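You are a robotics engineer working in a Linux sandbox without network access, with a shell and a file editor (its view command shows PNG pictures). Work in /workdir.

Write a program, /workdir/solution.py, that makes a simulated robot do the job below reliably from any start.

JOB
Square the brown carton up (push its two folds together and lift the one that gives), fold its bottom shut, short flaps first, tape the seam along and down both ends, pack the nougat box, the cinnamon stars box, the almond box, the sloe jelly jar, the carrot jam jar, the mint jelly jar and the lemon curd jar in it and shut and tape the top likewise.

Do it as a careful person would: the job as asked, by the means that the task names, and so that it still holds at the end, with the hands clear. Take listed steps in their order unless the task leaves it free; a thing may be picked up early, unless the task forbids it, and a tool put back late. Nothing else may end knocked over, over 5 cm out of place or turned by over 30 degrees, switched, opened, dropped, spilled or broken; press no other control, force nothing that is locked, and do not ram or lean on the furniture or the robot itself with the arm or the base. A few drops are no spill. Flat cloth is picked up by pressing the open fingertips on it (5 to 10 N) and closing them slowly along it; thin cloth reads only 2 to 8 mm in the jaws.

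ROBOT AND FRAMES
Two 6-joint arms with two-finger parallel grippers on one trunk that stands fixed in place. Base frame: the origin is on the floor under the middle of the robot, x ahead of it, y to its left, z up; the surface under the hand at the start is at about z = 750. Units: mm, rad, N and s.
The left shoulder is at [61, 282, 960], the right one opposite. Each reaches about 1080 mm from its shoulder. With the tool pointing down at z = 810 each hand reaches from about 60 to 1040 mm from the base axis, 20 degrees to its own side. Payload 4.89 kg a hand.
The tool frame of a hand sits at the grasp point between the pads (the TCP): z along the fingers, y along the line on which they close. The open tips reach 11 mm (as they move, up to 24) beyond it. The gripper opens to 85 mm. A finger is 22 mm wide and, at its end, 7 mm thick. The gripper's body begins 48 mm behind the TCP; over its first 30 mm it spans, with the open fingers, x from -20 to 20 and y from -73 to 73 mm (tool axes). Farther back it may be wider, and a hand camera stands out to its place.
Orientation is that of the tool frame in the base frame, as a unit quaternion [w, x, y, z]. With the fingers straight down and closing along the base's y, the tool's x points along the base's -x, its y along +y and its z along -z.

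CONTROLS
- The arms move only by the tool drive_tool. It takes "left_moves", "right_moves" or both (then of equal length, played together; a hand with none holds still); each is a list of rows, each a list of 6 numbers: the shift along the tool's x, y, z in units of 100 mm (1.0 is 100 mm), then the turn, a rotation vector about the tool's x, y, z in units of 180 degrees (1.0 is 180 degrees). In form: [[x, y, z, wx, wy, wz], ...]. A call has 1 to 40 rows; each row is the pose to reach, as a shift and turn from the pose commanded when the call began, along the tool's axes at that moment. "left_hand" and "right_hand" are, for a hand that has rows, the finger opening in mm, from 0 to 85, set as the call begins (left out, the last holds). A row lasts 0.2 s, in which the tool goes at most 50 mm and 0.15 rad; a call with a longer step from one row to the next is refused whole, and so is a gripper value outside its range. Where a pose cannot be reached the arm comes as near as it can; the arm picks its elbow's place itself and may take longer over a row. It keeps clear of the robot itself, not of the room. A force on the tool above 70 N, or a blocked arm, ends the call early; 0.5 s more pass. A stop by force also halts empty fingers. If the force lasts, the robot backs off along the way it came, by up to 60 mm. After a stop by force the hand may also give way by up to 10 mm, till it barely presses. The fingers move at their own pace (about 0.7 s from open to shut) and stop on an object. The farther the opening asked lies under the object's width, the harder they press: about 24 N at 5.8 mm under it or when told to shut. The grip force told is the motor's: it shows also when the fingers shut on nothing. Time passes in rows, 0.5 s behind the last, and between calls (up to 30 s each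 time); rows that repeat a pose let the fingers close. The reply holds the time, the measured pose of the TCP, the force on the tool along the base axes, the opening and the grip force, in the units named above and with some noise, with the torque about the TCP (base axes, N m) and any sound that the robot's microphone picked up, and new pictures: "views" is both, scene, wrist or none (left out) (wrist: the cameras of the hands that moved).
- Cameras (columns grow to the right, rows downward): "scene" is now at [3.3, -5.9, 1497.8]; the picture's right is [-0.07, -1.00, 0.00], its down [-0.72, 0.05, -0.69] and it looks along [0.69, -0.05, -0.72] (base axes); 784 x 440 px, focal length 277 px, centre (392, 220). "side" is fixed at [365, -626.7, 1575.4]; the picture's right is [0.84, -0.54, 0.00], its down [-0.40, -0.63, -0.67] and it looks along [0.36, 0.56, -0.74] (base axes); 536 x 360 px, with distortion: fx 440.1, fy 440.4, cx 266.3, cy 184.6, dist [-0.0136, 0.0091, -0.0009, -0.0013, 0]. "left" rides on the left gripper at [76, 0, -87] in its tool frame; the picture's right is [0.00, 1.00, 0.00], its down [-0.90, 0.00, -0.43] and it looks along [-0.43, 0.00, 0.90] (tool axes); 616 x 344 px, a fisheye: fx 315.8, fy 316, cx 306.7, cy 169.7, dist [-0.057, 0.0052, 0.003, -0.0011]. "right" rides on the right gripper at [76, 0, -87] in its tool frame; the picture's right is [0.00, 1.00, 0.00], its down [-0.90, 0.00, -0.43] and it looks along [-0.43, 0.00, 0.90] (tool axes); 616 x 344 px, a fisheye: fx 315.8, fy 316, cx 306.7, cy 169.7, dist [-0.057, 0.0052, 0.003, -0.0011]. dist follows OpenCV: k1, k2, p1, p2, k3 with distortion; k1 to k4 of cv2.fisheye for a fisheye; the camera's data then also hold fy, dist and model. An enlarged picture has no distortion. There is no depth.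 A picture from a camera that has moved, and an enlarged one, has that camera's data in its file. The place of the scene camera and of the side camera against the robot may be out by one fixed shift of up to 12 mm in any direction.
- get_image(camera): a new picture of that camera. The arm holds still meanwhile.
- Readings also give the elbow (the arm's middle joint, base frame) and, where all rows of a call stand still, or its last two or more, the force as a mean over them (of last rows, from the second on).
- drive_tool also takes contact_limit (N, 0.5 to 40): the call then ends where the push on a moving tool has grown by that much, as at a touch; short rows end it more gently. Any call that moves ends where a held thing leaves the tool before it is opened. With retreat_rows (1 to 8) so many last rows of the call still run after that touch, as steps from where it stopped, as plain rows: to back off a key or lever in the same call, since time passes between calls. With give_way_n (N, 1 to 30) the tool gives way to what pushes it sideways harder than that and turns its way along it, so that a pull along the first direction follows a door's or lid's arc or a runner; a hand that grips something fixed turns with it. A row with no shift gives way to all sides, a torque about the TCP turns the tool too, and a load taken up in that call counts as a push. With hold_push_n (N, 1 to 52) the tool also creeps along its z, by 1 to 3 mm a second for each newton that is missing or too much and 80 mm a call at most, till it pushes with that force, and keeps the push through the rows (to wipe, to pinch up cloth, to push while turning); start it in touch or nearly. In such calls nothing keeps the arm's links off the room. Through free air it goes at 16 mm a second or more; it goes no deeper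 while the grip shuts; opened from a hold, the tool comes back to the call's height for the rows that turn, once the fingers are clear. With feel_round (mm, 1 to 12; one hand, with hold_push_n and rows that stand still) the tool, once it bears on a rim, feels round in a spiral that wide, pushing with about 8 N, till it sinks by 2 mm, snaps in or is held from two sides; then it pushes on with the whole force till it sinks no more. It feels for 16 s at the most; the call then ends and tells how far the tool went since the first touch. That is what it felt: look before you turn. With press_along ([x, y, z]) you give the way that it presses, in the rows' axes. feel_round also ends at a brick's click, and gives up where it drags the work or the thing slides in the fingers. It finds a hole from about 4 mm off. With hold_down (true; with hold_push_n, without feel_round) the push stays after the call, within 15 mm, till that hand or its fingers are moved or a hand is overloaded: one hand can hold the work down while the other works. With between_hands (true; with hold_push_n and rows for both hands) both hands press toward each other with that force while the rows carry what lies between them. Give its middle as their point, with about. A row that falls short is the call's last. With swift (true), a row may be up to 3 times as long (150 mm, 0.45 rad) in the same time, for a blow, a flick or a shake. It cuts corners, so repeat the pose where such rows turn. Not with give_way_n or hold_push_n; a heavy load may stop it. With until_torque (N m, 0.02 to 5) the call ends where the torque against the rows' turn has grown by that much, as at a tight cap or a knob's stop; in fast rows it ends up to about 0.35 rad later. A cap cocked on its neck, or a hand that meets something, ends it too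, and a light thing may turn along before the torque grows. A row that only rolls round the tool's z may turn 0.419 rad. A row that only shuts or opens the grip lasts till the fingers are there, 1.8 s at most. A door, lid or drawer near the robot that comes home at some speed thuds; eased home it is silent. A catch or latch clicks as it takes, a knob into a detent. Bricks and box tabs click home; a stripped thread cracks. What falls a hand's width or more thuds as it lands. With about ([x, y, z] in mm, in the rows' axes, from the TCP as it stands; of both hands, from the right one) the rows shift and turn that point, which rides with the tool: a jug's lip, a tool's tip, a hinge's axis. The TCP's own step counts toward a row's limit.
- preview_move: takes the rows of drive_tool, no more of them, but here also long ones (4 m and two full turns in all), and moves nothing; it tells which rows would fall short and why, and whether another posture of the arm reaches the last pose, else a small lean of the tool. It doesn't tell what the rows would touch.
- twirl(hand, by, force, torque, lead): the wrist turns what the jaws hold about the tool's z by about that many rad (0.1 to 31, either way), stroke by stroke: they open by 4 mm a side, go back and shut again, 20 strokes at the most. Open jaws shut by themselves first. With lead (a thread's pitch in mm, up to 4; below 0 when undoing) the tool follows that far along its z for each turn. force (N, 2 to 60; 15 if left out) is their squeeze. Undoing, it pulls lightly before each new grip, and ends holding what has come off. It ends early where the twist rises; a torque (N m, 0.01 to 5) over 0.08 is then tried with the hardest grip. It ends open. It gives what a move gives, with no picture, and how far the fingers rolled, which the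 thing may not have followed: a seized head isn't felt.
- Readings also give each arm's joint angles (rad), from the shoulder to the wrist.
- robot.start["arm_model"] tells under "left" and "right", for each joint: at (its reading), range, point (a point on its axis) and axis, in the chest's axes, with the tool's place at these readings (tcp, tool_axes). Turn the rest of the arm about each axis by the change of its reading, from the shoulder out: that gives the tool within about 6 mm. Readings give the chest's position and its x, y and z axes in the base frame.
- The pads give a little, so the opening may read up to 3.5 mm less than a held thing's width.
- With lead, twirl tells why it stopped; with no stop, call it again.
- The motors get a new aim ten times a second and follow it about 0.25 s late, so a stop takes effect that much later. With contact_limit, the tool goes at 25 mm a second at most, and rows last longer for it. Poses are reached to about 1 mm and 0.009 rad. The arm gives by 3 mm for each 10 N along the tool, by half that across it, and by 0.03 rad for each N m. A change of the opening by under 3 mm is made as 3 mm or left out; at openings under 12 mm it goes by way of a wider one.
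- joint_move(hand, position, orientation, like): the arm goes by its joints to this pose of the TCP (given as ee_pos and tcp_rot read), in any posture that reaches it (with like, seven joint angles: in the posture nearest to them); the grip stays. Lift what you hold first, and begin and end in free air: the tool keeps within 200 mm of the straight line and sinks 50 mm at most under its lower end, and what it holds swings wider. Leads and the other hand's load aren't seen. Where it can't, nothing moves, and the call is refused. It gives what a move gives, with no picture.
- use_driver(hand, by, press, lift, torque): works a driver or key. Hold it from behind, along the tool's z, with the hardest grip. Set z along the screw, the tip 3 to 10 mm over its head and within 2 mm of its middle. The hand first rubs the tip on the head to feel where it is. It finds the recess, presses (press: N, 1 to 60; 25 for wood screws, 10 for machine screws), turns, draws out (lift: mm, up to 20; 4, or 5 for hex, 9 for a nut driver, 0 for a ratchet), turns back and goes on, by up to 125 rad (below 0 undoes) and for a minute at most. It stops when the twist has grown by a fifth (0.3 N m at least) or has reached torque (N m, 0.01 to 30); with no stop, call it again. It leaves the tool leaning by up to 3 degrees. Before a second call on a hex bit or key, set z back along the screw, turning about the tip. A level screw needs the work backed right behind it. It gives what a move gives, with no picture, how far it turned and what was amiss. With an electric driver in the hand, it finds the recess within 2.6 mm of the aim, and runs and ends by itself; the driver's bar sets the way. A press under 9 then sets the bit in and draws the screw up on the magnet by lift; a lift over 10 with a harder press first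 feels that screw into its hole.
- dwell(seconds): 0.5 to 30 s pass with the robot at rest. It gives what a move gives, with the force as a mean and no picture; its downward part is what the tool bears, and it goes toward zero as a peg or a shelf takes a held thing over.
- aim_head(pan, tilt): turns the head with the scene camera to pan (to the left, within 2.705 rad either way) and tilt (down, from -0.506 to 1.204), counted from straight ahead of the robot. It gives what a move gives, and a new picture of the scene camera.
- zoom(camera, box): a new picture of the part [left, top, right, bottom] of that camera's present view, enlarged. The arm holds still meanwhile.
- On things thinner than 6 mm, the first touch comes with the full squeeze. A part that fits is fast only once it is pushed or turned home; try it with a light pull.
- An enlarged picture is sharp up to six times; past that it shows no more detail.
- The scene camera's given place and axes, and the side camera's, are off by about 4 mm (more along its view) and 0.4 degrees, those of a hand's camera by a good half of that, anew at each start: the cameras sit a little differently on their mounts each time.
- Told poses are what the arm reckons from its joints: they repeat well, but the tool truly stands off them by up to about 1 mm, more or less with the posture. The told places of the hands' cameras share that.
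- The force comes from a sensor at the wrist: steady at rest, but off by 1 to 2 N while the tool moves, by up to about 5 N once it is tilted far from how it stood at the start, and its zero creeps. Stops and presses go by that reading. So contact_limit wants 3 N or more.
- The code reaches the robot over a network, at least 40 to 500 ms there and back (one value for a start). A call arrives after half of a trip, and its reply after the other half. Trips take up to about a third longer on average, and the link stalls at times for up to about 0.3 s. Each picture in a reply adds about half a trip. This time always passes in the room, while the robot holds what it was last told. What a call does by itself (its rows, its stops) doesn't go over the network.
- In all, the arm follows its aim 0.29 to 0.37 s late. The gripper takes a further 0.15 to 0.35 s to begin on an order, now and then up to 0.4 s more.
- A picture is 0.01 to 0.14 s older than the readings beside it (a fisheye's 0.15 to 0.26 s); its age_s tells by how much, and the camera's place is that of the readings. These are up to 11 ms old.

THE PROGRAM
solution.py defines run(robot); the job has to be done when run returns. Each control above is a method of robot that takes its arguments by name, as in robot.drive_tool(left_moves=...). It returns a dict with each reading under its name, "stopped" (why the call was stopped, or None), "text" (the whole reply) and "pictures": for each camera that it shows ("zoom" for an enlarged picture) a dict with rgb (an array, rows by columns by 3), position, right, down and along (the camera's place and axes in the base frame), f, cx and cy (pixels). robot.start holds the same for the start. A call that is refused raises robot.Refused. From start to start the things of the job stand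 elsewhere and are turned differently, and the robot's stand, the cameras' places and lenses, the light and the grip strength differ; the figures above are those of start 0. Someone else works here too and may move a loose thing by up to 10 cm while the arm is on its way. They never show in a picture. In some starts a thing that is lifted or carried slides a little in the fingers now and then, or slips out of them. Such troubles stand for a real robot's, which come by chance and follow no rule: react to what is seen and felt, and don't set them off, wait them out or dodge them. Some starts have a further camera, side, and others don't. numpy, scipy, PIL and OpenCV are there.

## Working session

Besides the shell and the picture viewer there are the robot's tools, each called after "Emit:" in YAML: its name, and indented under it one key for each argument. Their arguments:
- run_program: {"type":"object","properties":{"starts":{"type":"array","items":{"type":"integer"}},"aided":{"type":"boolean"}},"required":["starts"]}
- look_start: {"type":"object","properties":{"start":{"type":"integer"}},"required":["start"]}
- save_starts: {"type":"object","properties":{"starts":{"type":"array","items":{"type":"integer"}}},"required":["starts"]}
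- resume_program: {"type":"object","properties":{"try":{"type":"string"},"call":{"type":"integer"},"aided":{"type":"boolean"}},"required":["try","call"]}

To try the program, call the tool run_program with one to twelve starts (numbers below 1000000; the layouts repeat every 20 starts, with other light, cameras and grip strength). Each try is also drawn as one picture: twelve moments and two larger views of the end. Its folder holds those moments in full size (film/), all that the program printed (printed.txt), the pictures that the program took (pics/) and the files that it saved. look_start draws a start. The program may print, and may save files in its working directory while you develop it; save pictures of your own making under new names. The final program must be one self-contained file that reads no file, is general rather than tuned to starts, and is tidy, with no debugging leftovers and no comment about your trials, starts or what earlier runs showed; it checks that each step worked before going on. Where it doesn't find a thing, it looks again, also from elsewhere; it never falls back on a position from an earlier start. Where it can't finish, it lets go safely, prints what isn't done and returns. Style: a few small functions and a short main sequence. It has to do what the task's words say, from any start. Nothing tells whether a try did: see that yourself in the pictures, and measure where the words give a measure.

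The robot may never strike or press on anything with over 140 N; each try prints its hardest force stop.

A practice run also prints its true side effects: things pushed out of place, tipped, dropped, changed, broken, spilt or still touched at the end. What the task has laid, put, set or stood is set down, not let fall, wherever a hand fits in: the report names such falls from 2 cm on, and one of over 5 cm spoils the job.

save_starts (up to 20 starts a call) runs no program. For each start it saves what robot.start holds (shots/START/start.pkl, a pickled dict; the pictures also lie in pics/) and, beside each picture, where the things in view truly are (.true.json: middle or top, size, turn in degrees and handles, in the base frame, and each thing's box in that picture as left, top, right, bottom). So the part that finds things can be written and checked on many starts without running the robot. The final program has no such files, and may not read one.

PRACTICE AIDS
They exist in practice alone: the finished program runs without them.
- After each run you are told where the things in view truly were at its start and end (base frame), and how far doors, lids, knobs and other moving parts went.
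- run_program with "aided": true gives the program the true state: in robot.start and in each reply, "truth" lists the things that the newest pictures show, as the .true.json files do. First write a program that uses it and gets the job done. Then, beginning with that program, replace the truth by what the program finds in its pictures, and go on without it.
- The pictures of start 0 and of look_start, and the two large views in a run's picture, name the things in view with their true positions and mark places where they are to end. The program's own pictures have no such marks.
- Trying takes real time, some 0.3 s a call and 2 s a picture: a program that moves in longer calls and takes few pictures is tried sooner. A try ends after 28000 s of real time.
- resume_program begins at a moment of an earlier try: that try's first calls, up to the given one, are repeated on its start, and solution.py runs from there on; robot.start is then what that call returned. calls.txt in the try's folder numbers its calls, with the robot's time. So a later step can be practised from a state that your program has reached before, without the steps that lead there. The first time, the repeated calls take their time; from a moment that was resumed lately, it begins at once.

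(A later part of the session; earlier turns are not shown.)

Emit:
run_program:
  starts: [25,31,35,37,36,38,21,22,20,24,28,23]
  aided: true

```text
start 25: the program ran to its end; ended at 31 s after 17 calls; force stops 0; side effects: none; picture: runs/032_start25/film.png
truly, at the start (base frame, mm): brown carton middle [555.0, 87.0, 764.0], turned -90.0 degrees; nougat box middle [522.0, -408.0, 792.0], turned -81.0 degrees; brown carton inside top [513.0, 87.0, 838.0], turned -90.0 degrees; cinnamon stars box middle [636.0, -403.0, 792.0], turned 94.0 degrees; almond box middle [719.0, -380.0, 792.0], turned -90.0 degrees; sloe jelly jar middle [686.0, 287.0, 794.0], turned 40.0 degrees; carrot jam jar middle [510.0, 288.0, 794.0], turned -151.0 degrees; mint jelly jar middle [600.0, 263.0, 794.0], turned 149.0 degrees; lemon curd jar middle [711.0, 150.0, 794.0], turned -177.0 degrees; red tape gun middle [558.0, -254.0, 791.0], turned 3.0 degrees; brown carton back wall middle [555.0, -58.0, 773.0], turned to 178.0 degrees (shut 90.0, open 0.0); brown carton back bottom flap middle [470.0, -57.0, 773.0], turned to 0.0 degrees (shut 90.0, open 0.0); brown carton back top flap middle [640.0, -58.0, 773.0], turned to 0.0 degrees (shut 90.0, open 0.0); parcel work board middle [565.0, -30.0, 756.0], turned -90.0 degrees; brown carton left wall middle [555.0, 120.0, 770.0], turned to 2.0 degrees (shut 90.0, open 0.0); brown carton left top flap middle [636.0, 120.0, 770.0], turned to 0.0 degrees (shut 90.0, open 0.0)
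truly, at the end (base frame, mm): brown carton middle [555.0, 28.0, 764.0], turned -90.0 degrees; nougat box middle [522.0, -408.0, 792.0], turned -81.0 degrees; brown carton inside top [513.0, 28.0, 838.0], turned -90.0 degrees; cinnamon stars box middle [636.0, -403.0, 792.0], turned 94.0 degrees; almond box middle [719.0, -380.0, 792.0], turned -90.0 degrees; sloe jelly jar middle [686.0, 287.0, 794.0], turned 40.0 degrees; carrot jam jar middle [510.0, 288.0, 794.0], turned -151.0 degrees; mint jelly jar middle [600.0, 263.0, 794.0], turned 149.0 degrees; lemon curd jar middle [711.0, 150.0, 794.0], turned -177.0 degrees; brown carton left bottom flap middle [474.0, 76.0, 810.0], turned to 0.0 degrees (shut 90.0, open 0.0); brown carton right bottom flap middle [473.0, -136.0, 807.0], turned to -0.0 degrees (shut 90.0, open 0.0); brown carton back bottom flap middle [469.0, -88.0, 854.0], turned to 0.0 degrees (shut 90.0, open 0.0); brown carton front bottom flap middle [470.0, 29.0, 764.0], turned to -0.0 degrees (shut 90.0, open 0.0); brown carton left wall middle [555.0, 76.0, 810.0], turned to 36.6 degrees (shut 90.0, open 0.0); brown carton right wall middle [554.0, -136.0, 807.0], turned to 36.6 degrees (shut 90.0, open 0.0); brown carton back wall middle [554.0, -88.0, 854.0], turned to 143.4 degrees (shut 90.0, open 0.0)
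truly, parts that move: brown carton back wall turns from 90 (shut) to 0 (open) degrees: 178 at the start, 86.8 to 178 on the way, 143.4 at the end; brown carton back bottom flap turns from 90 (shut) to 0 (open) degrees: 0 at the start, 0 to 0 on the way, 0 at the end; brown carton back top flap turns from 90 (shut) to 0 (open) degrees: 0 at the start, 0 to 0 on the way, 0 at the end; brown carton left wall turns from 90 (shut) to 0 (open) degrees: 2 at the start, 2 to 93.2 on the way, 36.6 at the end; brown carton left top flap turns from 90 (shut) to 0 (open) degrees: 0 at the start, 0 to 0 on the way, 0 at the end; brown carton left bottom flap turns from 90 (shut) to 0 (open) degrees: 0 at the start, 0 to 0 on the way, 0 at the end; brown carton front bottom flap turns from 90 (shut) to 0 (open) degrees: -0 at the start, -0 to -0 on the way, -0 at the end; brown carton right wall turns from 90 (shut) to 0 (open) degrees: 2 at the start, 2 to 93.2 on the way, 36.6 at the end

start 31: the program ran to its end; ended at 23 s after 17 calls; force stops 0; side effects: none; picture: runs/032_start31/film.png
truly, at the start (base frame, mm): brown carton middle [601.0, 25.0, 764.0], turned -90.0 degrees; nougat box middle [629.0, -443.0, 792.0], turned -90.0 degrees; brown carton inside top [558.0, 25.0, 838.0], turned -90.0 degrees; cinnamon stars box middle [701.0, -467.0, 792.0], turned 61.0 degrees; almond box middle [761.0, -444.0, 792.0], turned -90.0 degrees; sloe jelly jar middle [717.0, 283.0, 794.0], turned -167.0 degrees; carrot jam jar middle [580.0, 245.0, 794.0], turned -106.0 degrees; mint jelly jar middle [670.0, 185.0, 794.0], turned -19.0 degrees; lemon curd jar middle [749.0, 171.0, 794.0], turned 167.0 degrees; brown carton left wall middle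 [601.0, 57.0, 770.0], turned to 2.0 degrees (shut 90.0, open 0.0); brown carton left top flap middle [682.0, 57.0, 770.0], turned to 0.0 degrees (shut 90.0, open 0.0); brown carton left bottom flap middle [520.0, 58.0, 770.0], turned to 0.0 degrees (shut 90.0, open 0.0); red tape gun middle [601.0, -317.0, 791.0], turned 3.0 degrees; brown carton front top flap middle [686.0, 24.0, 764.0], turned to -0.0 degrees (shut 90.0, open 0.0); brown carton front bottom flap middle [515.0, 25.0, 764.0], turned to -0.0 degrees (shut 90.0, open 0.0); brown carton back bottom flap middle [514.0, -120.0, 773.0], turned to 0.0 degrees (shut 90.0, open 0.0)
truly, at the end (base frame, mm): brown carton middle [601.0, -34.0, 764.0], turned -91.0 degrees; nougat box middle [629.0, -443.0, 792.0], turned -90.0 degrees; brown carton inside top [558.0, -34.0, 838.0], turned -91.0 degrees; cinnamon stars box middle [701.0, -467.0, 792.0], turned 61.0 degrees; almond box middle [761.0, -444.0, 792.0], turned -90.0 degrees; sloe jelly jar middle [717.0, 283.0, 794.0], turned -167.0 degrees; carrot jam jar middle [580.0, 245.0, 794.0], turned -106.0 degrees; mint jelly jar middle [670.0, 185.0, 794.0], turned -19.0 degrees; lemon curd jar middle [749.0, 171.0, 794.0], turned 167.0 degrees; brown carton right bottom flap middle [518.0, -199.0, 806.0], turned to -0.0 degrees (shut 90.0, open 0.0); brown carton left bottom flap middle [520.0, 14.0, 810.0], turned to 0.0 degrees (shut 90.0, open 0.0); brown carton front bottom flap middle [515.0, -34.0, 764.0], turned to 0.0 degrees (shut 90.0, open 0.0); brown carton back bottom flap middle [514.0, -151.0, 852.0], turned to 0.0 degrees (shut 90.0, open 0.0); brown carton left wall middle [601.0, 13.0, 810.0], turned to 35.8 degrees (shut 90.0,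 open 0.0); brown carton back wall middle [599.0, -152.0, 852.0], turned to 144.2 degrees (shut 90.0, open 0.0); parcel work board middle [610.0, -93.0, 756.0], turned -90.0 degrees
truly, parts that move: brown carton left wall turns from 90 (shut) to 0 (open) degrees: 2 at the start, 2 to 93.6 on the way, 35.8 at the end; brown carton left top flap turns from 90 (shut) to 0 (open) degrees: 0 at the start, 0 to 0 on the way, 0 at the end; brown carton left bottom flap turns from 90 (shut) to 0 (open) degrees: 0 at the start, 0 to 0 on the way, 0 at the end; brown carton front top flap turns from 90 (shut) to 0 (open) degrees: -0 at the start, -0 to -0 on the way, -0 at the end; brown carton front bottom flap turns from 90 (shut) to 0 (open) degrees: -0 at the start, -0 to -0 on the way, 0 at the end; brown carton back bottom flap turns from 90 (shut) to 0 (open) degrees: 0 at the start, 0 to 0 on the way, 0 at the end; brown carton back wall turns from 90 (shut) to 0 (open) degrees: 178 at the start, 86.4 to 178 on the way, 144.2 at the end; brown carton back top flap turns from 90 (shut) to 0 (open) degrees: 0 at the start, 0 to 0 on the way, 0 at the end

start 35: the program ran to its end; ended at 84 s after 42 calls; force stops 0; side effects: none; picture: runs/032_start35/film.png
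truly, at the start (base frame, mm): brown carton middle [555.0, 137.0, 764.0], turned -90.0 degrees; nougat box middle [558.0, -320.0, 792.0], turned 20.0 degrees; brown carton inside top [513.0, 137.0, 838.0], turned -90.0 degrees; cinnamon stars box middle [653.0, -330.0, 792.0], turned -90.0 degrees; almond box middle [719.0, -330.0, 792.0], turned -90.0 degrees; sloe jelly jar middle [621.0, 357.0, 794.0], turned -14.0 degrees; carrot jam jar middle [715.0, 48.0, 794.0], turned -178.0 degrees; mint jelly jar middle [455.0, 299.0, 794.0], turned 110.0 degrees; lemon curd jar middle [720.0, 301.0, 794.0], turned 36.0 degrees; red tape gun middle [558.0, -204.0, 791.0], turned 3.0 degrees; brown carton back top flap middle [640.0, -8.0, 773.0], turned to 0.0 degrees (shut 90.0, open 0.0); brown carton right wall middle [555.0, -40.0, 766.0], turned to 2.0 degrees (shut 90.0, open 0.0); carton leaflet middle [857.0, -2.0, 883.0], turned -90.0 degrees; brown carton back wall middle [555.0, -8.0, 773.0], turned to 178.0 degrees (shut 90.0, open 0.0); brown carton right bottom flap middle [474.0, -40.0, 766.0], turned to -0.0 degrees (shut 90.0, open 0.0); parcel work board middle [565.0, 20.0, 756.0], turned -90.0 degrees
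truly, at the end (base frame, mm): brown carton middle [526.0, -34.0, 883.0], turned -5.0 degrees; nougat box middle [558.0, -320.0, 792.0], turned 20.0 degrees; brown carton inside top [533.0, 40.0, 926.0], turned -5.0 degrees; cinnamon stars box middle [653.0, -330.0, 792.0], turned -90.0 degrees; almond box middle [719.0, -330.0, 792.0], turned -90.0 degrees; sloe jelly jar middle [621.0, 357.0, 794.0], turned -14.0 degrees; carrot jam jar middle [715.0, 48.0, 794.0], turned -178.0 degrees; mint jelly jar middle [455.0, 299.0, 794.0], turned 110.0 degrees; lemon curd jar middle [720.0, 301.0, 794.0], turned 36.0 degrees; red tape gun middle [559.0, -204.0, 791.0], turned 3.0 degrees; brown carton back wall middle [539.0, 114.0, 883.0], turned to 89.9 degrees (shut 90.0, open 0.0); brown carton back top flap middle [538.0, 114.0, 798.0], turned to 1.3 degrees (shut 90.0, open 0.0); brown carton back bottom flap middle [536.0, 86.0, 956.0], turned to 49.5 degrees (shut 90.0, open 0.0); brown carton left bottom flap middle [463.0, 46.0, 930.0], turned to 86.9 degrees (shut 90.0, open 0.0); brown carton right bottom flap middle [602.0, 34.0, 930.0], turned to 86.7 degrees (shut 90.0, open 0.0); brown carton left wall middle [426.0, 49.0, 883.0], turned to 90.1 degrees (shut 90.0, open 0.0)
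truly, parts that move: brown carton back top flap turns from 90 (shut) to 0 (open) degrees: 0 at the start, 0 to 1.3 on the way, 1.3 at the end; brown carton right wall turns from 90 (shut) to 0 (open) degrees: 2 at the start, 2 to 93.1 on the way, 90.1 at the end; brown carton back wall turns from 90 (shut) to 0 (open) degrees: 178 at the start, 86.9 to 178 on the way, 89.9 at the end; brown carton right bottom flap turns from 90 (shut) to 0 (open) degrees: -0 at the start, -0 to 97.6 on the way, 86.7 at the end; brown carton left wall turns from 90 (shut) to 0 (open) degrees: 2 at the start, 2 to 93.1 on the way, 90.1 at the end; brown carton left bottom flap turns from 90 (shut) to 0 (open) degrees: 0 at the start, -1.5 to 97.2 on the way, 86.9 at the end; brown carton left top flap turns from 90 (shut) to 0 (open) degrees: 0 at the start, 0 to 0 on the way, 0 at the end; brown carton front bottom flap turns from 90 (shut) to 0 (open) degrees: -0 at the start, -0.9 to 89.2 on the way, 44.6 at the end

start 37: the program ran to its end; ended at 27 s after 17 calls; force stops 0; side effects: none; picture: runs/032_start37/film.png
truly, at the start (base frame, mm): brown carton middle [599.0, 32.0, 764.0], turned -90.0 degrees; nougat box middle [553.0, -463.0, 792.0], turned 3.0 degrees; brown carton inside top [557.0, 32.0, 838.0], turned -90.0 degrees; cinnamon stars box middle [748.0, -119.0, 792.0], turned -73.0 degrees; almond box middle [700.0, -426.0, 792.0], turned 12.0 degrees; sloe jelly jar middle [773.0, 301.0, 794.0], turned -153.0 degrees; carrot jam jar middle [521.0, 233.0, 794.0], turned 78.0 degrees; mint jelly jar middle [741.0, 185.0, 794.0], turned -158.0 degrees; lemon curd jar middle [619.0, 267.0, 794.0], turned -23.0 degrees; red tape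 gun middle [601.0, -309.0, 791.0], turned 3.0 degrees; brown carton right wall middle [598.0, -146.0, 766.0], turned to 2.0 degrees (shut 90.0, open 0.0); brown carton back wall middle [599.0, -113.0, 773.0], turned to 178.0 degrees (shut 90.0, open 0.0); brown carton right bottom flap middle [517.0, -145.0, 766.0], turned to -0.0 degrees (shut 90.0, open 0.0); brown carton right top flap middle [680.0, -146.0, 766.0], turned to -0.0 degrees (shut 90.0, open 0.0); brown carton back bottom flap middle [514.0, -113.0, 773.0], turned to 0.0 degrees (shut 90.0, open 0.0); brown carton back top flap middle [684.0, -114.0, 773.0], turned to 0.0 degrees (shut 90.0, open 0.0)
truly, at the end (base frame, mm): brown carton middle [599.0, -27.0, 764.0], turned -90.0 degrees; nougat box middle [553.0, -463.0, 792.0], turned 3.0 degrees; brown carton inside top [557.0, -27.0, 838.0], turned -90.0 degrees; cinnamon stars box middle [748.0, -119.0, 792.0], turned -73.0 degrees; almond box middle [700.0, -426.0, 792.0], turned 12.0 degrees; sloe jelly jar middle [773.0, 301.0, 794.0], turned -153.0 degrees; carrot jam jar middle [521.0, 233.0, 794.0], turned 78.0 degrees; mint jelly jar middle [741.0, 185.0, 794.0], turned -158.0 degrees; lemon curd jar middle [619.0, 267.0, 794.0], turned -23.0 degrees; brown carton right bottom flap middle [517.0, -192.0, 806.0], turned to -0.0 degrees (shut 90.0, open 0.0); brown carton left bottom flap middle [518.0, 20.0, 810.0], turned to 0.0 degrees (shut 90.0, open 0.0); brown carton back bottom flap middle [513.0, -144.0, 852.0], turned to 0.0 degrees (shut 90.0, open 0.0); brown carton front bottom flap middle [514.0, -27.0, 764.0], turned to -0.0 degrees (shut 90.0, open 0.0); brown carton right wall middle [598.0, -193.0, 806.0], turned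 to 35.7 degrees (shut 90.0, open 0.0); brown carton left wall middle [600.0, 20.0, 810.0], turned to 35.7 degrees (shut 90.0, open 0.0); brown carton back wall middle [598.0, -145.0, 852.0], turned to 144.3 degrees (shut 90.0, open 0.0)
truly, parts that move: brown carton right wall turns from 90 (shut) to 0 (open) degrees: 2 at the start, 2 to 93.4 on the way, 35.7 at the end; brown carton back wall turns from 90 (shut) to 0 (open) degrees: 178 at the start, 86.6 to 178 on the way, 144.3 at the end; brown carton right bottom flap turns from 90 (shut) to 0 (open) degrees: -0 at the start, -0 to -0 on the way, -0 at the end; brown carton right top flap turns from 90 (shut) to 0 (open) degrees: -0 at the start, -0 to -0 on the way, -0 at the end; brown carton back bottom flap turns from 90 (shut) to 0 (open) degrees: 0 at the start, 0 to 0 on the way, 0 at the end; brown carton back top flap turns from 90 (shut) to 0 (open) degrees: 0 at the start, 0 to 0 on the way, 0 at the end; brown carton left wall turns from 90 (shut) to 0 (open) degrees: 2 at the start, 2 to 93.4 on the way, 35.7 at the end; brown carton left bottom flap turns from 90 (shut) to 0 (open) degrees: 0 at the start, 0 to 0 on the way, 0 at the end

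start 36: the program ran to its end; ended at 75 s after 41 calls; force stops 0; side effects: none; picture: runs/032_start36/film.png
truly, at the start (base frame, mm): brown carton middle [555.0, 237.0, 764.0], turned -90.0 degrees; nougat box middle [493.0, -231.0, 792.0], turned -68.0 degrees; brown carton inside top [513.0, 237.0, 838.0], turned -90.0 degrees; cinnamon stars box middle [607.0, -253.0, 792.0], turned -159.0 degrees; almond box middle [719.0, -230.0, 792.0], turned -90.0 degrees; sloe jelly jar middle [704.0, 394.0, 794.0], turned 90.0 degrees; carrot jam jar middle [560.0, 486.0, 794.0], turned 89.0 degrees; mint jelly jar middle [446.0, 437.0, 794.0], turned -151.0 degrees; lemon curd jar middle [728.0, 495.0, 794.0], turned 41.0 degrees; red tape gun middle [559.0, -104.0, 791.0], turned 3.0 degrees; brown carton back wall middle [555.0, 92.0, 773.0], turned to 178.0 degrees (shut 90.0, open 0.0); brown carton back top flap middle [640.0, 92.0, 773.0], turned to 0.0 degrees (shut 90.0, open 0.0); brown carton back bottom flap middle [470.0, 93.0, 773.0], turned to 0.0 degrees (shut 90.0, open 0.0); parcel work board middle [565.0, 120.0, 756.0], turned -90.0 degrees; brown carton left bottom flap middle [474.0, 270.0, 770.0], turned to 0.0 degrees (shut 90.0, open 0.0); brown carton front top flap middle [640.0, 237.0, 764.0], turned to -0.0 degrees (shut 90.0, open 0.0)
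truly, at the end (base frame, mm): brown carton middle [528.0, 63.0, 883.0], turned -5.0 degrees; nougat box middle [493.0, -231.0, 792.0], turned -68.0 degrees; brown carton inside top [535.0, 137.0, 926.0], turned -5.0 degrees; cinnamon stars box middle [607.0, -253.0, 792.0], turned -159.0 degrees; almond box middle [719.0, -230.0, 792.0], turned -90.0 degrees; sloe jelly jar middle [704.0, 394.0, 794.0], turned 90.0 degrees; carrot jam jar middle [560.0, 486.0, 794.0], turned 89.0 degrees; mint jelly jar middle [446.0, 437.0, 794.0], turned -151.0 degrees; lemon curd jar middle [728.0, 495.0, 794.0], turned 41.0 degrees; red tape gun middle [559.0, -104.0, 791.0], turned 3.0 degrees; brown carton back wall middle [541.0, 211.0, 883.0], turned to 89.9 degrees (shut 90.0, open 0.0); brown carton back top flap middle [541.0, 211.0, 798.0], turned to 1.4 degrees (shut 90.0, open 0.0); brown carton back bottom flap middle [538.0, 184.0, 956.0], turned to 49.1 degrees (shut 90.0, open 0.0); brown carton left bottom flap middle [465.0, 144.0, 930.0], turned to 86.9 degrees (shut 90.0, open 0.0); brown carton left wall middle [428.0, 147.0, 883.0], turned to 90.1 degrees (shut 90.0, open 0.0); brown carton right bottom flap middle [604.0, 131.0, 930.0], turned to 86.6 degrees (shut 90.0, open 0.0)
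truly, parts that move: brown carton back wall turns from 90 (shut) to 0 (open) degrees: 178 at the start, 87 to 178 on the way, 89.9 at the end; brown carton back top flap turns from 90 (shut) to 0 (open) degrees: 0 at the start, 0 to 1.4 on the way, 1.4 at the end; brown carton back bottom flap turns from 90 (shut) to 0 (open) degrees: 0 at the start, -1.5 to 90.5 on the way, 49.1 at the end; brown carton left bottom flap turns from 90 (shut) to 0 (open) degrees: 0 at the start, -1 to 98.1 on the way, 86.9 at the end; brown carton front top flap turns from 90 (shut) to 0 (open) degrees: -0 at the start, -0.2 to -0 on the way, -0.2 at the end; brown carton left wall turns from 90 (shut) to 0 (open) degrees: 2 at the start, 2 to 93 on the way, 90.1 at the end; brown carton left top flap turns from 90 (shut) to 0 (open) degrees: 0 at the start, 0 to 0 on the way, 0 at the end; brown carton front bottom flap turns from 90 (shut) to 0 (open) degrees: -0 at the start, -1.5 to 88.2 on the way, 43.9 at the end

start 38: the program ran to its end; ended at 77 s after 41 calls; force stops 0; side effects: none; picture: runs/032_start38/film.png
truly, at the start (base frame, mm): brown carton middle [551.0, 150.0, 764.0], turned -90.0 degrees; nougat box middle [580.0, -318.0, 792.0], turned -90.0 degrees; brown carton inside top [509.0, 150.0, 838.0], turned -90.0 degrees; cinnamon stars box middle [646.0, -318.0, 792.0], turned -90.0 degrees; almond box middle [715.0, -335.0, 792.0], turned 83.0 degrees; sloe jelly jar middle [694.0, 357.0, 794.0], turned 6.0 degrees; carrot jam jar middle [474.0, 334.0, 794.0], turned -88.0 degrees; mint jelly jar middle [578.0, 390.0, 794.0], turned 141.0 degrees; lemon curd jar middle [614.0, 300.0, 794.0], turned -10.0 degrees; red tape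 gun middle [552.0, -191.0, 791.0], turned 3.0 degrees; brown carton back top flap middle [635.0, 5.0, 773.0], turned to 0.0 degrees (shut 90.0, open 0.0); brown carton back wall middle [550.0, 5.0, 773.0], turned to 178.0 degrees (shut 90.0, open 0.0); carton leaflet middle [855.0, 20.0, 883.0], turned -90.0 degrees; parcel work board middle [560.0, 33.0, 756.0], turned -90.0 degrees; brown carton right bottom flap middle [469.0, -27.0, 766.0], turned to -0.0 degrees (shut 90.0, open 0.0); brown carton back bottom flap middle [465.0, 6.0, 773.0], turned to 0.0 degrees (shut 90.0, open 0.0)
truly, at the end (base frame, mm): brown carton middle [525.0, -24.0, 883.0], turned -7.0 degrees; nougat box middle [580.0, -318.0, 792.0], turned -90.0 degrees; brown carton inside top [534.0, 50.0, 926.0], turned -7.0 degrees; cinnamon stars box middle [646.0, -318.0, 792.0], turned -90.0 degrees; almond box middle [715.0, -335.0, 792.0], turned 83.0 degrees; sloe jelly jar middle [694.0, 357.0, 794.0], turned 6.0 degrees; carrot jam jar middle [474.0, 334.0, 794.0], turned -88.0 degrees; mint jelly jar middle [578.0, 390.0, 794.0], turned 141.0 degrees; lemon curd jar middle [614.0, 300.0, 794.0], turned -10.0 degrees; red tape gun middle [552.0, -191.0, 791.0], turned 3.0 degrees; brown carton back wall middle [542.0, 124.0, 883.0], turned to 90.0 degrees (shut 90.0, open 0.0); brown carton back top flap middle [542.0, 123.0, 798.0], turned to 1.4 degrees (shut 90.0, open 0.0); brown carton back bottom flap middle [539.0, 96.0, 956.0], turned to 49.2 degrees (shut 90.0, open 0.0); brown carton left bottom flap middle [464.0, 58.0, 930.0], turned to 86.8 degrees (shut 90.0, open 0.0); brown carton left wall middle [428.0, 62.0, 883.0], turned to 90.0 degrees (shut 90.0, open 0.0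); brown carton right bottom flap middle [603.0, 42.0, 930.0], turned to 86.7 degrees (shut 90.0, open 0.0)
truly, parts that move: brown carton back top flap turns from 90 (shut) to 0 (open) degrees: 0 at the start, 0 to 1.4 on the way, 1.4 at the end; brown carton back wall turns from 90 (shut) to 0 (open) degrees: 178 at the start, 86.6 to 178 on the way, 90 at the end; brown carton right bottom flap turns from 90 (shut) to 0 (open) degrees: -0 at the start, -0 to 99 on the way, 86.7 at the end; brown carton back bottom flap turns from 90 (shut) to 0 (open) degrees: 0 at the start, -1.2 to 90.5 on the way, 49.2 at the end; brown carton left wall turns from 90 (shut) to 0 (open) degrees: 2 at the start, 2 to 93.4 on the way, 90 at the end; brown carton left bottom flap turns from 90 (shut) to 0 (open) degrees: 0 at the start, -0.8 to 98.6 on the way, 86.8 at the end; brown carton left top flap turns from 90 (shut) to 0 (open) degrees: 0 at the start, 0 to 0 on the way, 0 at the end; brown carton front bottom flap turns from 90 (shut) to 0 (open) degrees: -0 at the start, -0.8 to 89.2 on the way, 44.6 at the end

start 21: the program ran to its end; ended at 76 s after 41 calls; force stops 0; side effects: none; picture: runs/032_start21/film.png
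truly, at the start (base frame, mm): nougat box middle [713.0, -376.0, 792.0], turned 77.0 degrees; brown carton inside top [663.0, 87.0, 838.0], turned -90.0 degrees; cinnamon stars box middle [647.0, -380.0, 792.0], turned 107.0 degrees; almond box middle [869.0, -380.0, 792.0], turned -90.0 degrees; sloe jelly jar middle [879.0, 241.0, 794.0], turned -22.0 degrees; carrot jam jar middle [881.0, 356.0, 794.0], turned 144.0 degrees; mint jelly jar middle [604.0, 316.0, 794.0], turned 100.0 degrees; lemon curd jar middle [760.0, 267.0, 794.0], turned -14.0 degrees; brown carton left bottom flap middle [624.0, 120.0, 770.0], turned to 0.0 degrees (shut 90.0, open 0.0); brown carton left wall middle [705.0, 120.0, 770.0], turned to 2.0 degrees (shut 90.0, open 0.0); brown carton front bottom flap middle [620.0, 87.0, 764.0], turned to -0.0 degrees (shut 90.0, open 0.0); brown carton left top flap middle [786.0, 120.0, 770.0], turned to 0.0 degrees (shut 90.0, open 0.0); brown carton back bottom flap middle [620.0, -57.0, 773.0], turned to 0.0 degrees (shut 90.0, open 0.0); brown carton front top flap middle [790.0, 87.0, 764.0], turned to -0.0 degrees (shut 90.0, open 0.0); red tape gun middle [709.0, -254.0, 791.0], turned 3.0 degrees; brown carton back wall middle [705.0, -57.0, 773.0], turned to 178.0 degrees (shut 90.0, open 0.0)
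truly, at the end (base frame, mm): brown carton middle [651.0, -79.0, 883.0], turned -6.0 degrees; nougat box middle [713.0, -376.0, 792.0], turned 77.0 degrees; brown carton inside top [658.0, -5.0, 926.0], turned -6.0 degrees; cinnamon stars box middle [647.0, -380.0, 792.0], turned 107.0 degrees; almond box middle [869.0, -380.0, 792.0], turned -90.0 degrees; sloe jelly jar middle [879.0, 241.0, 794.0], turned -22.0 degrees; carrot jam jar middle [881.0, 356.0, 794.0], turned 144.0 degrees; mint jelly jar middle [604.0, 316.0, 794.0], turned 100.0 degrees; lemon curd jar middle [760.0, 267.0, 794.0], turned -14.0 degrees; red tape gun middle [709.0, -254.0, 791.0], turned 3.0 degrees; brown carton back wall middle [665.0, 69.0, 883.0], turned to 90.0 degrees (shut 90.0, open 0.0); brown carton back top flap middle [665.0, 68.0, 798.0], turned to 1.4 degrees (shut 90.0, open 0.0); brown carton back bottom flap middle [662.0, 41.0, 956.0], turned to 49.2 degrees (shut 90.0, open 0.0); brown carton right bottom flap middle [727.0, -12.0, 930.0], turned to 86.7 degrees (shut 90.0, open 0.0); brown carton left bottom flap middle [588.0, 2.0, 930.0], turned to 86.8 degrees (shut 90.0, open 0.0); brown carton right wall middle [764.0, -16.0, 883.0], turned to 90.0 degrees (shut 90.0, open 0.0)
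truly, parts that move: brown carton left bottom flap turns from 90 (shut) to 0 (open) degrees: 0 at the start, -1.5 to 98.5 on the way, 86.8 at the end; brown carton left wall turns from 90 (shut) to 0 (open) degrees: 2 at the start, 2 to 93.4 on the way, 90 at the end; brown carton front bottom flap turns from 90 (shut) to 0 (open) degrees: -0 at the start, -0.9 to 90.3 on the way, 45 at the end; brown carton left top flap turns from 90 (shut) to 0 (open) degrees: 0 at the start, 0 to 0 on the way, 0 at the end; brown carton back bottom flap turns from 90 (shut) to 0 (open) degrees: 0 at the start, -0.5 to 90.5 on the way, 49.2 at the end; brown carton front top flap turns from 90 (shut) to 0 (open) degrees: -0 at the start, -0 to 0.2 on the way, 0.2 at the end; brown carton back wall turns from 90 (shut) to 0 (open) degrees: 178 at the start, 86.6 to 178 on the way, 90 at the end; brown carton right bottom flap turns from 90 (shut) to 0 (open) degrees: -0 at the start, -0 to 98.3 on the way, 86.7 at the end

start 22: the program ran to its end; ended at 30 s after 17 calls; force stops 0; side effects: none; picture: runs/032_start22/film.png
truly, at the start (base frame, mm): brown carton middle [555.0, 187.0, 764.0], turned -90.0 degrees; nougat box middle [518.0, -278.0, 792.0], turned 93.0 degrees; brown carton inside top [513.0, 187.0, 838.0], turned -90.0 degrees; cinnamon stars box middle [722.0, -316.0, 792.0], turned 164.0 degrees; almond box middle [582.0, -311.0, 792.0], turned 52.0 degrees; sloe jelly jar middle [634.0, 432.0, 794.0], turned -26.0 degrees; carrot jam jar middle [461.0, 399.0, 794.0], turned 116.0 degrees; mint jelly jar middle [572.0, 333.0, 794.0], turned -60.0 degrees; lemon curd jar middle [726.0, 327.0, 794.0], turned 147.0 degrees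; red tape gun middle [559.0, -154.0, 791.0], turned 3.0 degrees; brown carton back wall middle [555.0, 42.0, 773.0], turned to 178.0 degrees (shut 90.0, open 0.0); brown carton back bottom flap middle [470.0, 43.0, 773.0], turned to 0.0 degrees (shut 90.0, open 0.0); brown carton back top flap middle [640.0, 42.0, 773.0], turned to 0.0 degrees (shut 90.0, open 0.0); parcel work board middle [565.0, 70.0, 756.0], turned -90.0 degrees; brown carton left wall middle [555.0, 220.0, 770.0], turned to 2.0 degrees (shut 90.0, open 0.0); brown carton left bottom flap middle [474.0, 220.0, 770.0], turned to 0.0 degrees (shut 90.0, open 0.0)
truly, at the end (base frame, mm): brown carton middle [558.0, 170.0, 764.0], turned -90.0 degrees; nougat box middle [518.0, -278.0, 792.0], turned 93.0 degrees; brown carton inside top [516.0, 170.0, 838.0], turned -90.0 degrees; cinnamon stars box middle [722.0, -316.0, 792.0], turned 164.0 degrees; almond box middle [582.0, -311.0, 792.0], turned 52.0 degrees; sloe jelly jar middle [634.0, 432.0, 794.0], turned -26.0 degrees; carrot jam jar middle [461.0, 399.0, 794.0], turned 116.0 degrees; mint jelly jar middle [573.0, 309.0, 790.0], turned -22.0 degrees; lemon curd jar middle [726.0, 327.0, 794.0], turned 147.0 degrees; brown carton left bottom flap middle [477.0, 203.0, 770.0], turned to 0.0 degrees (shut 90.0, open 0.0); brown carton right bottom flap middle [478.0, -7.0, 766.0], turned to -0.0 degrees (shut 90.0, open 0.0); brown carton front bottom flap middle [473.0, 170.0, 764.0], turned to 0.0 degrees (shut 90.0, open 0.0); brown carton back bottom flap middle [474.0, 25.0, 773.0], turned to 0.0 degrees (shut 90.0, open 0.0); brown carton left wall middle [558.0, 203.0, 770.0], turned to 2.0 degrees (shut 90.0, open 0.0); brown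 carton back wall middle [559.0, 25.0, 773.0], turned to 178.0 degrees (shut 90.0, open 0.0); parcel work board middle [565.0, 70.0, 756.0], turned -90.0 degrees
truly, parts that move: brown carton back wall turns from 90 (shut) to 0 (open) degrees: 178 at the start, 178 to 178 on the way, 178 at the end; brown carton back bottom flap turns from 90 (shut) to 0 (open) degrees: 0 at the start, 0 to 0 on the way, 0 at the end; brown carton back top flap turns from 90 (shut) to 0 (open) degrees: 0 at the start, 0 to 0 on the way, 0 at the end; brown carton left wall turns from 90 (shut) to 0 (open) degrees: 2 at the start, 2 to 2 on the way, 2 at the end; brown carton left bottom flap turns from 90 (shut) to 0 (open) degrees: 0 at the start, 0 to 0 on the way, 0 at the end; brown carton left top flap turns from 90 (shut) to 0 (open) degrees: 0 at the start, 0 to 0 on the way, 0 at the end; brown carton front bottom flap turns from 90 (shut) to 0 (open) degrees: -0 at the start, -0 to -0 on the way, 0 at the end; brown carton front top flap turns from 90 (shut) to 0 (open) degrees: -0 at the start, -0 to -0 on the way, 0 at the end

start 20: the program ran to its end; ended at 78 s after 42 calls; force stops 0; side effects: none; picture: runs/032_start20/film.png
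truly, at the start (base frame, mm): brown carton middle [655.0, 138.0, 764.0], turned -90.0 degrees; nougat box middle [594.0, -335.0, 792.0], turned 165.0 degrees; brown carton inside top [613.0, 137.0, 838.0], turned -90.0 degrees; cinnamon stars box middle [753.0, -330.0, 792.0], turned -90.0 degrees; almond box middle [819.0, -330.0, 792.0], turned -90.0 degrees; sloe jelly jar middle [831.0, 365.0, 794.0], turned 56.0 degrees; carrot jam jar middle [630.0, 303.0, 794.0], turned -90.0 degrees; mint jelly jar middle [750.0, 404.0, 794.0], turned 24.0 degrees; lemon curd jar middle [631.0, 372.0, 794.0], turned -166.0 degrees; brown carton back bottom flap middle [570.0, -7.0, 773.0], turned to 0.2 degrees (shut 90.0, open 0.0); red tape gun middle [659.0, -204.0, 791.0], turned 3.0 degrees; brown carton back wall middle [655.0, -7.0, 773.0], turned to 178.0 degrees (shut 90.0, open 0.0); parcel work board middle [665.0, 20.0, 756.0], turned -90.0 degrees; brown carton back top flap middle [740.0, -7.0, 773.0], turned to 0.2 degrees (shut 90.0, open 0.0); brown carton front bottom flap middle [570.0, 138.0, 764.0], turned to -0.1 degrees (shut 90.0, open 0.0); brown carton left bottom flap middle [574.0, 170.0, 770.0], turned to 0.2 degrees (shut 90.0, open 0.0)
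truly, at the end (base frame, mm): brown carton middle [602.0, -38.0, 883.0], turned -6.0 degrees; nougat box middle [594.0, -335.0, 792.0], turned 165.0 degrees; brown carton inside top [610.0, 36.0, 926.0], turned -6.0 degrees; cinnamon stars box middle [753.0, -330.0, 792.0], turned -90.0 degrees; almond box middle [819.0, -330.0, 792.0], turned -90.0 degrees; sloe jelly jar middle [831.0, 365.0, 794.0], turned 56.0 degrees; carrot jam jar middle [630.0, 303.0, 794.0], turned -90.0 degrees; mint jelly jar middle [750.0, 404.0, 794.0], turned 24.0 degrees; lemon curd jar middle [631.0, 372.0, 794.0], turned -166.0 degrees; red tape gun middle [659.0, -204.0, 791.0], turned 3.0 degrees; brown carton back wall middle [618.0, 110.0, 883.0], turned to 90.0 degrees (shut 90.0, open 0.0); brown carton back top flap middle [618.0, 109.0, 798.0], turned to 1.4 degrees (shut 90.0, open 0.0); brown carton back bottom flap middle [615.0, 82.0, 956.0], turned to 49.4 degrees (shut 90.0, open 0.0); brown carton left bottom flap middle [541.0, 44.0, 930.0], turned to 86.8 degrees (shut 90.0, open 0.0); brown carton right bottom flap middle [680.0, 28.0, 930.0], turned to 86.7 degrees (shut 90.0, open 0.0); brown carton left wall middle [504.0, 48.0, 883.0], turned to 90.0 degrees (shut 90.0, open 0.0)
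truly, parts that move: brown carton back bottom flap turns from 90 (shut) to 0 (open) degrees: 0.2 at the start, -1.1 to 90.6 on the way, 49.4 at the end; brown carton back wall turns from 90 (shut) to 0 (open) degrees: 178 at the start, 87 to 178 on the way, 90 at the end; brown carton back top flap turns from 90 (shut) to 0 (open) degrees: 0.2 at the start, 0.2 to 1.4 on the way, 1.4 at the end; brown carton front bottom flap turns from 90 (shut) to 0 (open) degrees: -0.1 at the start, -1.1 to 89 on the way, 44.4 at the end; brown carton left bottom flap turns from 90 (shut) to 0 (open) degrees: 0.2 at the start, -1.2 to 98 on the way, 86.8 at the end; brown carton left wall turns from 90 (shut) to 0 (open) degrees: 2 at the start, 2 to 93 on the way, 90 at the end; brown carton right bottom flap turns from 90 (shut) to 0 (open) degrees: -0.2 at the start, -0.2 to 98.1 on the way, 86.7 at the end; brown carton left top flap turns from 90 (shut) to 0 (open) degrees: 0.2 at the start, 0.2 to 0.2 on the way, 0.2 at the end

start 24: the program ran to its end; ended at 91 s after 41 calls; force stops 0; side effects: none; picture: runs/032_start24/film.png
truly, at the start (base frame, mm): brown carton middle [605.0, 87.0, 764.0], turned -90.0 degrees; nougat box middle [575.0, -384.0, 792.0], turned 121.0 degrees; brown carton inside top [563.0, 87.0, 838.0], turned -90.0 degrees; cinnamon stars box middle [703.0, -401.0, 792.0], turned -118.0 degrees; almond box middle [769.0, -380.0, 792.0], turned -90.0 degrees; sloe jelly jar middle [752.0, 327.0, 794.0], turned -151.0 degrees; carrot jam jar middle [567.0, 358.0, 794.0], turned 178.0 degrees; mint jelly jar middle [667.0, 311.0, 794.0], turned -127.0 degrees; lemon curd jar middle [763.0, 242.0, 794.0], turned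 -109.0 degrees; brown carton right bottom flap middle [524.0, -90.0, 766.0], turned to -0.0 degrees (shut 90.0, open 0.0); brown carton back bottom flap middle [520.0, -58.0, 773.0], turned to 0.0 degrees (shut 90.0, open 0.0); brown carton back wall middle [605.0, -58.0, 773.0], turned to 178.0 degrees (shut 90.0, open 0.0); brown carton right wall middle [605.0, -90.0, 766.0], turned to 2.0 degrees (shut 90.0, open 0.0); red tape gun middle [608.0, -254.0, 791.0], turned 3.0 degrees; brown carton left wall middle [605.0, 120.0, 770.0], turned to 2.0 degrees (shut 90.0, open 0.0); brown carton left bottom flap middle [524.0, 120.0, 770.0], turned to 0.0 degrees (shut 90.0, open 0.0)
truly, at the end (base frame, mm): brown carton middle [551.0, -78.0, 883.0], turned -6.0 degrees; nougat box middle [575.0, -384.0, 792.0], turned 121.0 degrees; brown carton inside top [559.0, -4.0, 926.0], turned -6.0 degrees; cinnamon stars box middle [703.0, -401.0, 792.0], turned -118.0 degrees; almond box middle [769.0, -380.0, 792.0], turned -90.0 degrees; sloe jelly jar middle [752.0, 327.0, 794.0], turned -151.0 degrees; carrot jam jar middle [567.0, 358.0, 794.0], turned 178.0 degrees; mint jelly jar middle [667.0, 311.0, 794.0], turned -127.0 degrees; lemon curd jar middle [763.0, 242.0, 794.0], turned -109.0 degrees; red tape gun middle [608.0, -254.0, 791.0], turned 3.0 degrees; brown carton back wall middle [566.0, 70.0, 883.0], turned to 89.9 degrees (shut 90.0, open 0.0); brown carton back top flap middle [565.0, 69.0, 798.0], turned to 1.4 degrees (shut 90.0, open 0.0); brown carton back bottom flap middle [563.0, 42.0, 956.0], turned to 49.5 degrees (shut 90.0, open 0.0); brown carton right bottom flap middle [628.0, -11.0, 930.0], turned to 86.6 degrees (shut 90.0, open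 0.0); brown carton left bottom flap middle [489.0, 3.0, 930.0], turned to 87.0 degrees (shut 90.0, open 0.0); brown carton right wall middle [665.0, -14.0, 883.0], turned to 90.1 degrees (shut 90.0, open 0.0)
truly, parts that move: brown carton right bottom flap turns from 90 (shut) to 0 (open) degrees: -0 at the start, -0 to 98.2 on the way, 86.6 at the end; brown carton back bottom flap turns from 90 (shut) to 0 (open) degrees: 0 at the start, -1.5 to 90.5 on the way, 49.5 at the end; brown carton back wall turns from 90 (shut) to 0 (open) degrees: 178 at the start, 87.2 to 178 on the way, 89.9 at the end; brown carton right wall turns from 90 (shut) to 0 (open) degrees: 2 at the start, 2 to 92.8 on the way, 90.1 at the end; brown carton left wall turns from 90 (shut) to 0 (open) degrees: 2 at the start, 2 to 92.8 on the way, 90.1 at the end; brown carton left bottom flap turns from 90 (shut) to 0 (open) degrees: 0 at the start, -1.2 to 97.9 on the way, 87 at the end; brown carton left top flap turns from 90 (shut) to 0 (open) degrees: 0 at the start, 0 to 0 on the way, 0 at the end; brown carton front bottom flap turns from 90 (shut) to 0 (open) degrees: 0 at the start, -1.3 to 88.8 on the way, 45.1 at the end

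start 28: the program ran to its end; ended at 75 s after 42 calls; force stops 0; side effects: none; picture: runs/032_start28/film.png
truly, at the start (base frame, mm): brown carton middle [655.0, 137.0, 764.0], turned -90.0 degrees; nougat box middle [594.0, -329.0, 792.0], turned -135.0 degrees; brown carton inside top [613.0, 137.0, 838.0], turned -90.0 degrees; cinnamon stars box middle [753.0, -330.0, 792.0], turned -90.0 degrees; almond box middle [819.0, -330.0, 792.0], turned -90.0 degrees; sloe jelly jar middle [577.0, 336.0, 794.0], turned 128.0 degrees; carrot jam jar middle [672.0, 383.0, 794.0], turned 150.0 degrees; mint jelly jar middle [751.0, 307.0, 794.0], turned -79.0 degrees; lemon curd jar middle [827.0, 354.0, 794.0], turned 176.0 degrees; red tape gun middle [658.0, -204.0, 791.0], turned 3.0 degrees; brown carton right wall middle [655.0, -40.0, 766.0], turned to 2.0 degrees (shut 90.0, open 0.0); brown carton right bottom flap middle [574.0, -40.0, 766.0], turned to -0.0 degrees (shut 90.0, open 0.0); brown carton back wall middle [655.0, -8.0, 773.0], turned to 178.0 degrees (shut 90.0, open 0.0); brown carton back bottom flap middle [570.0, -8.0, 773.0], turned to 0.0 degrees (shut 90.0, open 0.0); brown carton back top flap middle [740.0, -8.0, 773.0], turned to 0.0 degrees (shut 90.0, open 0.0); parcel work board middle [665.0, 20.0, 756.0], turned -90.0 degrees
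truly, at the end (base frame, mm): brown carton middle [599.0, -34.0, 883.0], turned -5.0 degrees; nougat box middle [594.0, -329.0, 792.0], turned -135.0 degrees; brown carton inside top [606.0, 40.0, 926.0], turned -5.0 degrees; cinnamon stars box middle [753.0, -330.0, 792.0], turned -90.0 degrees; almond box middle [819.0, -330.0, 792.0], turned -90.0 degrees; sloe jelly jar middle [577.0, 336.0, 794.0], turned 128.0 degrees; carrot jam jar middle [672.0, 383.0, 794.0], turned 150.0 degrees; mint jelly jar middle [751.0, 307.0, 794.0], turned -79.0 degrees; lemon curd jar middle [827.0, 354.0, 794.0], turned 176.0 degrees; red tape gun middle [658.0, -204.0, 791.0], turned 3.0 degrees; brown carton back wall middle [613.0, 114.0, 883.0], turned to 90.1 degrees (shut 90.0, open 0.0); brown carton back top flap middle [613.0, 113.0, 798.0], turned to 1.4 degrees (shut 90.0, open 0.0); brown carton back bottom flap middle [610.0, 86.0, 956.0], turned to 49.4 degrees (shut 90.0, open 0.0); brown carton right bottom flap middle [676.0, 33.0, 930.0], turned to 86.8 degrees (shut 90.0, open 0.0); brown carton left bottom flap middle [536.0, 46.0, 930.0], turned to 86.7 degrees (shut 90.0, open 0.0); brown carton right wall middle [712.0, 30.0, 883.0], turned to 89.9 degrees (shut 90.0, open 0.0)
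truly, parts that move: brown carton right wall turns from 90 (shut) to 0 (open) degrees: 2 at the start, 2 to 93.1 on the way, 89.9 at the end; brown carton right bottom flap turns from 90 (shut) to 0 (open) degrees: -0 at the start, -0 to 98.3 on the way, 86.8 at the end; brown carton back wall turns from 90 (shut) to 0 (open) degrees: 178 at the start, 86.9 to 178 on the way, 90.1 at the end; brown carton back bottom flap turns from 90 (shut) to 0 (open) degrees: 0 at the start, -1.5 to 90.5 on the way, 49.4 at the end; brown carton back top flap turns from 90 (shut) to 0 (open) degrees: 0 at the start, 0 to 1.4 on the way, 1.4 at the end; brown carton left bottom flap turns from 90 (shut) to 0 (open) degrees: 0 at the start, -1.1 to 97.7 on the way, 86.7 at the end; brown carton left wall turns from 90 (shut) to 0 (open) degrees: 2 at the start, 2 to 93.1 on the way, 89.9 at the end; brown carton front bottom flap turns from 90 (shut) to 0 (open) degrees: -0 at the start, -1.5 to 88.5 on the way, 44.1 at the end

start 23: the program ran to its end; ended at 95 s after 41 calls; force stops 0; side effects: none; picture: runs/032_start23/film.png
truly, at the start (base frame, mm): brown carton middle [555.0, 137.0, 764.0], turned -90.0 degrees; nougat box middle [554.0, -358.0, 792.0], turned 146.0 degrees; brown carton inside top [513.0, 137.0, 838.0], turned -90.0 degrees; cinnamon stars box middle [653.0, -330.0, 792.0], turned -90.0 degrees; almond box middle [715.0, -362.0, 792.0], turned 73.0 degrees; sloe jelly jar middle [574.0, 397.0, 794.0], turned 143.0 degrees; carrot jam jar middle [469.0, 359.0, 794.0], turned 117.0 degrees; mint jelly jar middle [706.0, 366.0, 794.0], turned 158.0 degrees; lemon curd jar middle [692.0, 292.0, 794.0], turned -84.0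 degrees; brown carton left bottom flap middle [474.0, 170.0, 770.0], turned to 0.0 degrees (shut 90.0, open 0.0); brown carton left wall middle [555.0, 170.0, 770.0], turned to 2.0 degrees (shut 90.0, open 0.0); red tape gun middle [558.0, -204.0, 791.0], turned 3.0 degrees; brown carton front bottom flap middle [470.0, 137.0, 764.0], turned to -0.0 degrees (shut 90.0, open 0.0); brown carton back wall middle [555.0, -8.0, 773.0], turned to 178.0 degrees (shut 90.0, open 0.0); brown carton left top flap middle [636.0, 170.0, 770.0], turned to 0.0 degrees (shut 90.0, open 0.0); brown carton back bottom flap middle [470.0, -7.0, 773.0], turned to 0.0 degrees (shut 90.0, open 0.0)
truly, at the end (base frame, mm): brown carton middle [524.0, -36.0, 883.0], turned -7.0 degrees; nougat box middle [554.0, -358.0, 792.0], turned 146.0 degrees; brown carton inside top [533.0, 38.0, 926.0], turned -7.0 degrees; cinnamon stars box middle [653.0, -330.0, 792.0], turned -90.0 degrees; almond box middle [715.0, -362.0, 792.0], turned 73.0 degrees; sloe jelly jar middle [574.0, 397.0, 794.0], turned 143.0 degrees; carrot jam jar middle [469.0, 359.0, 794.0], turned 117.0 degrees; mint jelly jar middle [706.0, 366.0, 794.0], turned 158.0 degrees; lemon curd jar middle [692.0, 292.0, 794.0], turned -84.0 degrees; red tape gun middle [559.0, -204.0, 791.0], turned 3.0 degrees; brown carton back wall middle [541.0, 112.0, 883.0], turned to 90.0 degrees (shut 90.0, open 0.0); brown carton back top flap middle [541.0, 111.0, 798.0], turned to 1.4 degrees (shut 90.0, open 0.0); brown carton back bottom flap middle [538.0, 84.0, 956.0], turned to 49.6 degrees (shut 90.0, open 0.0); brown carton left bottom flap middle [463.0, 46.0, 930.0], turned to 86.9 degrees (shut 90.0, open 0.0); brown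 carton left wall middle [427.0, 51.0, 883.0], turned to 90.0 degrees (shut 90.0, open 0.0); brown carton right bottom flap middle [602.0, 30.0, 930.0], turned to 86.7 degrees (shut 90.0, open 0.0)
truly, parts that move: brown carton left bottom flap turns from 90 (shut) to 0 (open) degrees: 0 at the start, -0.9 to 98.4 on the way, 86.9 at the end; brown carton left wall turns from 90 (shut) to 0 (open) degrees: 2 at the start, 2 to 92.6 on the way, 90 at the end; brown carton front bottom flap turns from 90 (shut) to 0 (open) degrees: -0 at the start, -0.5 to 89 on the way, 45.4 at the end; brown carton back wall turns from 90 (shut) to 0 (open) degrees: 178 at the start, 87.4 to 178 on the way, 90 at the end; brown carton left top flap turns from 90 (shut) to 0 (open) degrees: 0 at the start, 0 to 0 on the way, 0 at the end; brown carton back bottom flap turns from 90 (shut) to 0 (open) degrees: 0 at the start, -1 to 90.5 on the way, 49.6 at the end; brown carton front top flap turns from 90 (shut) to 0 (open) degrees: -0 at the start, -0.3 to -0 on the way, -0.3 at the end; brown carton right wall turns from 90 (shut) to 0 (open) degrees: 2 at the start, 2 to 92.6 on the way, 90 at the end
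```

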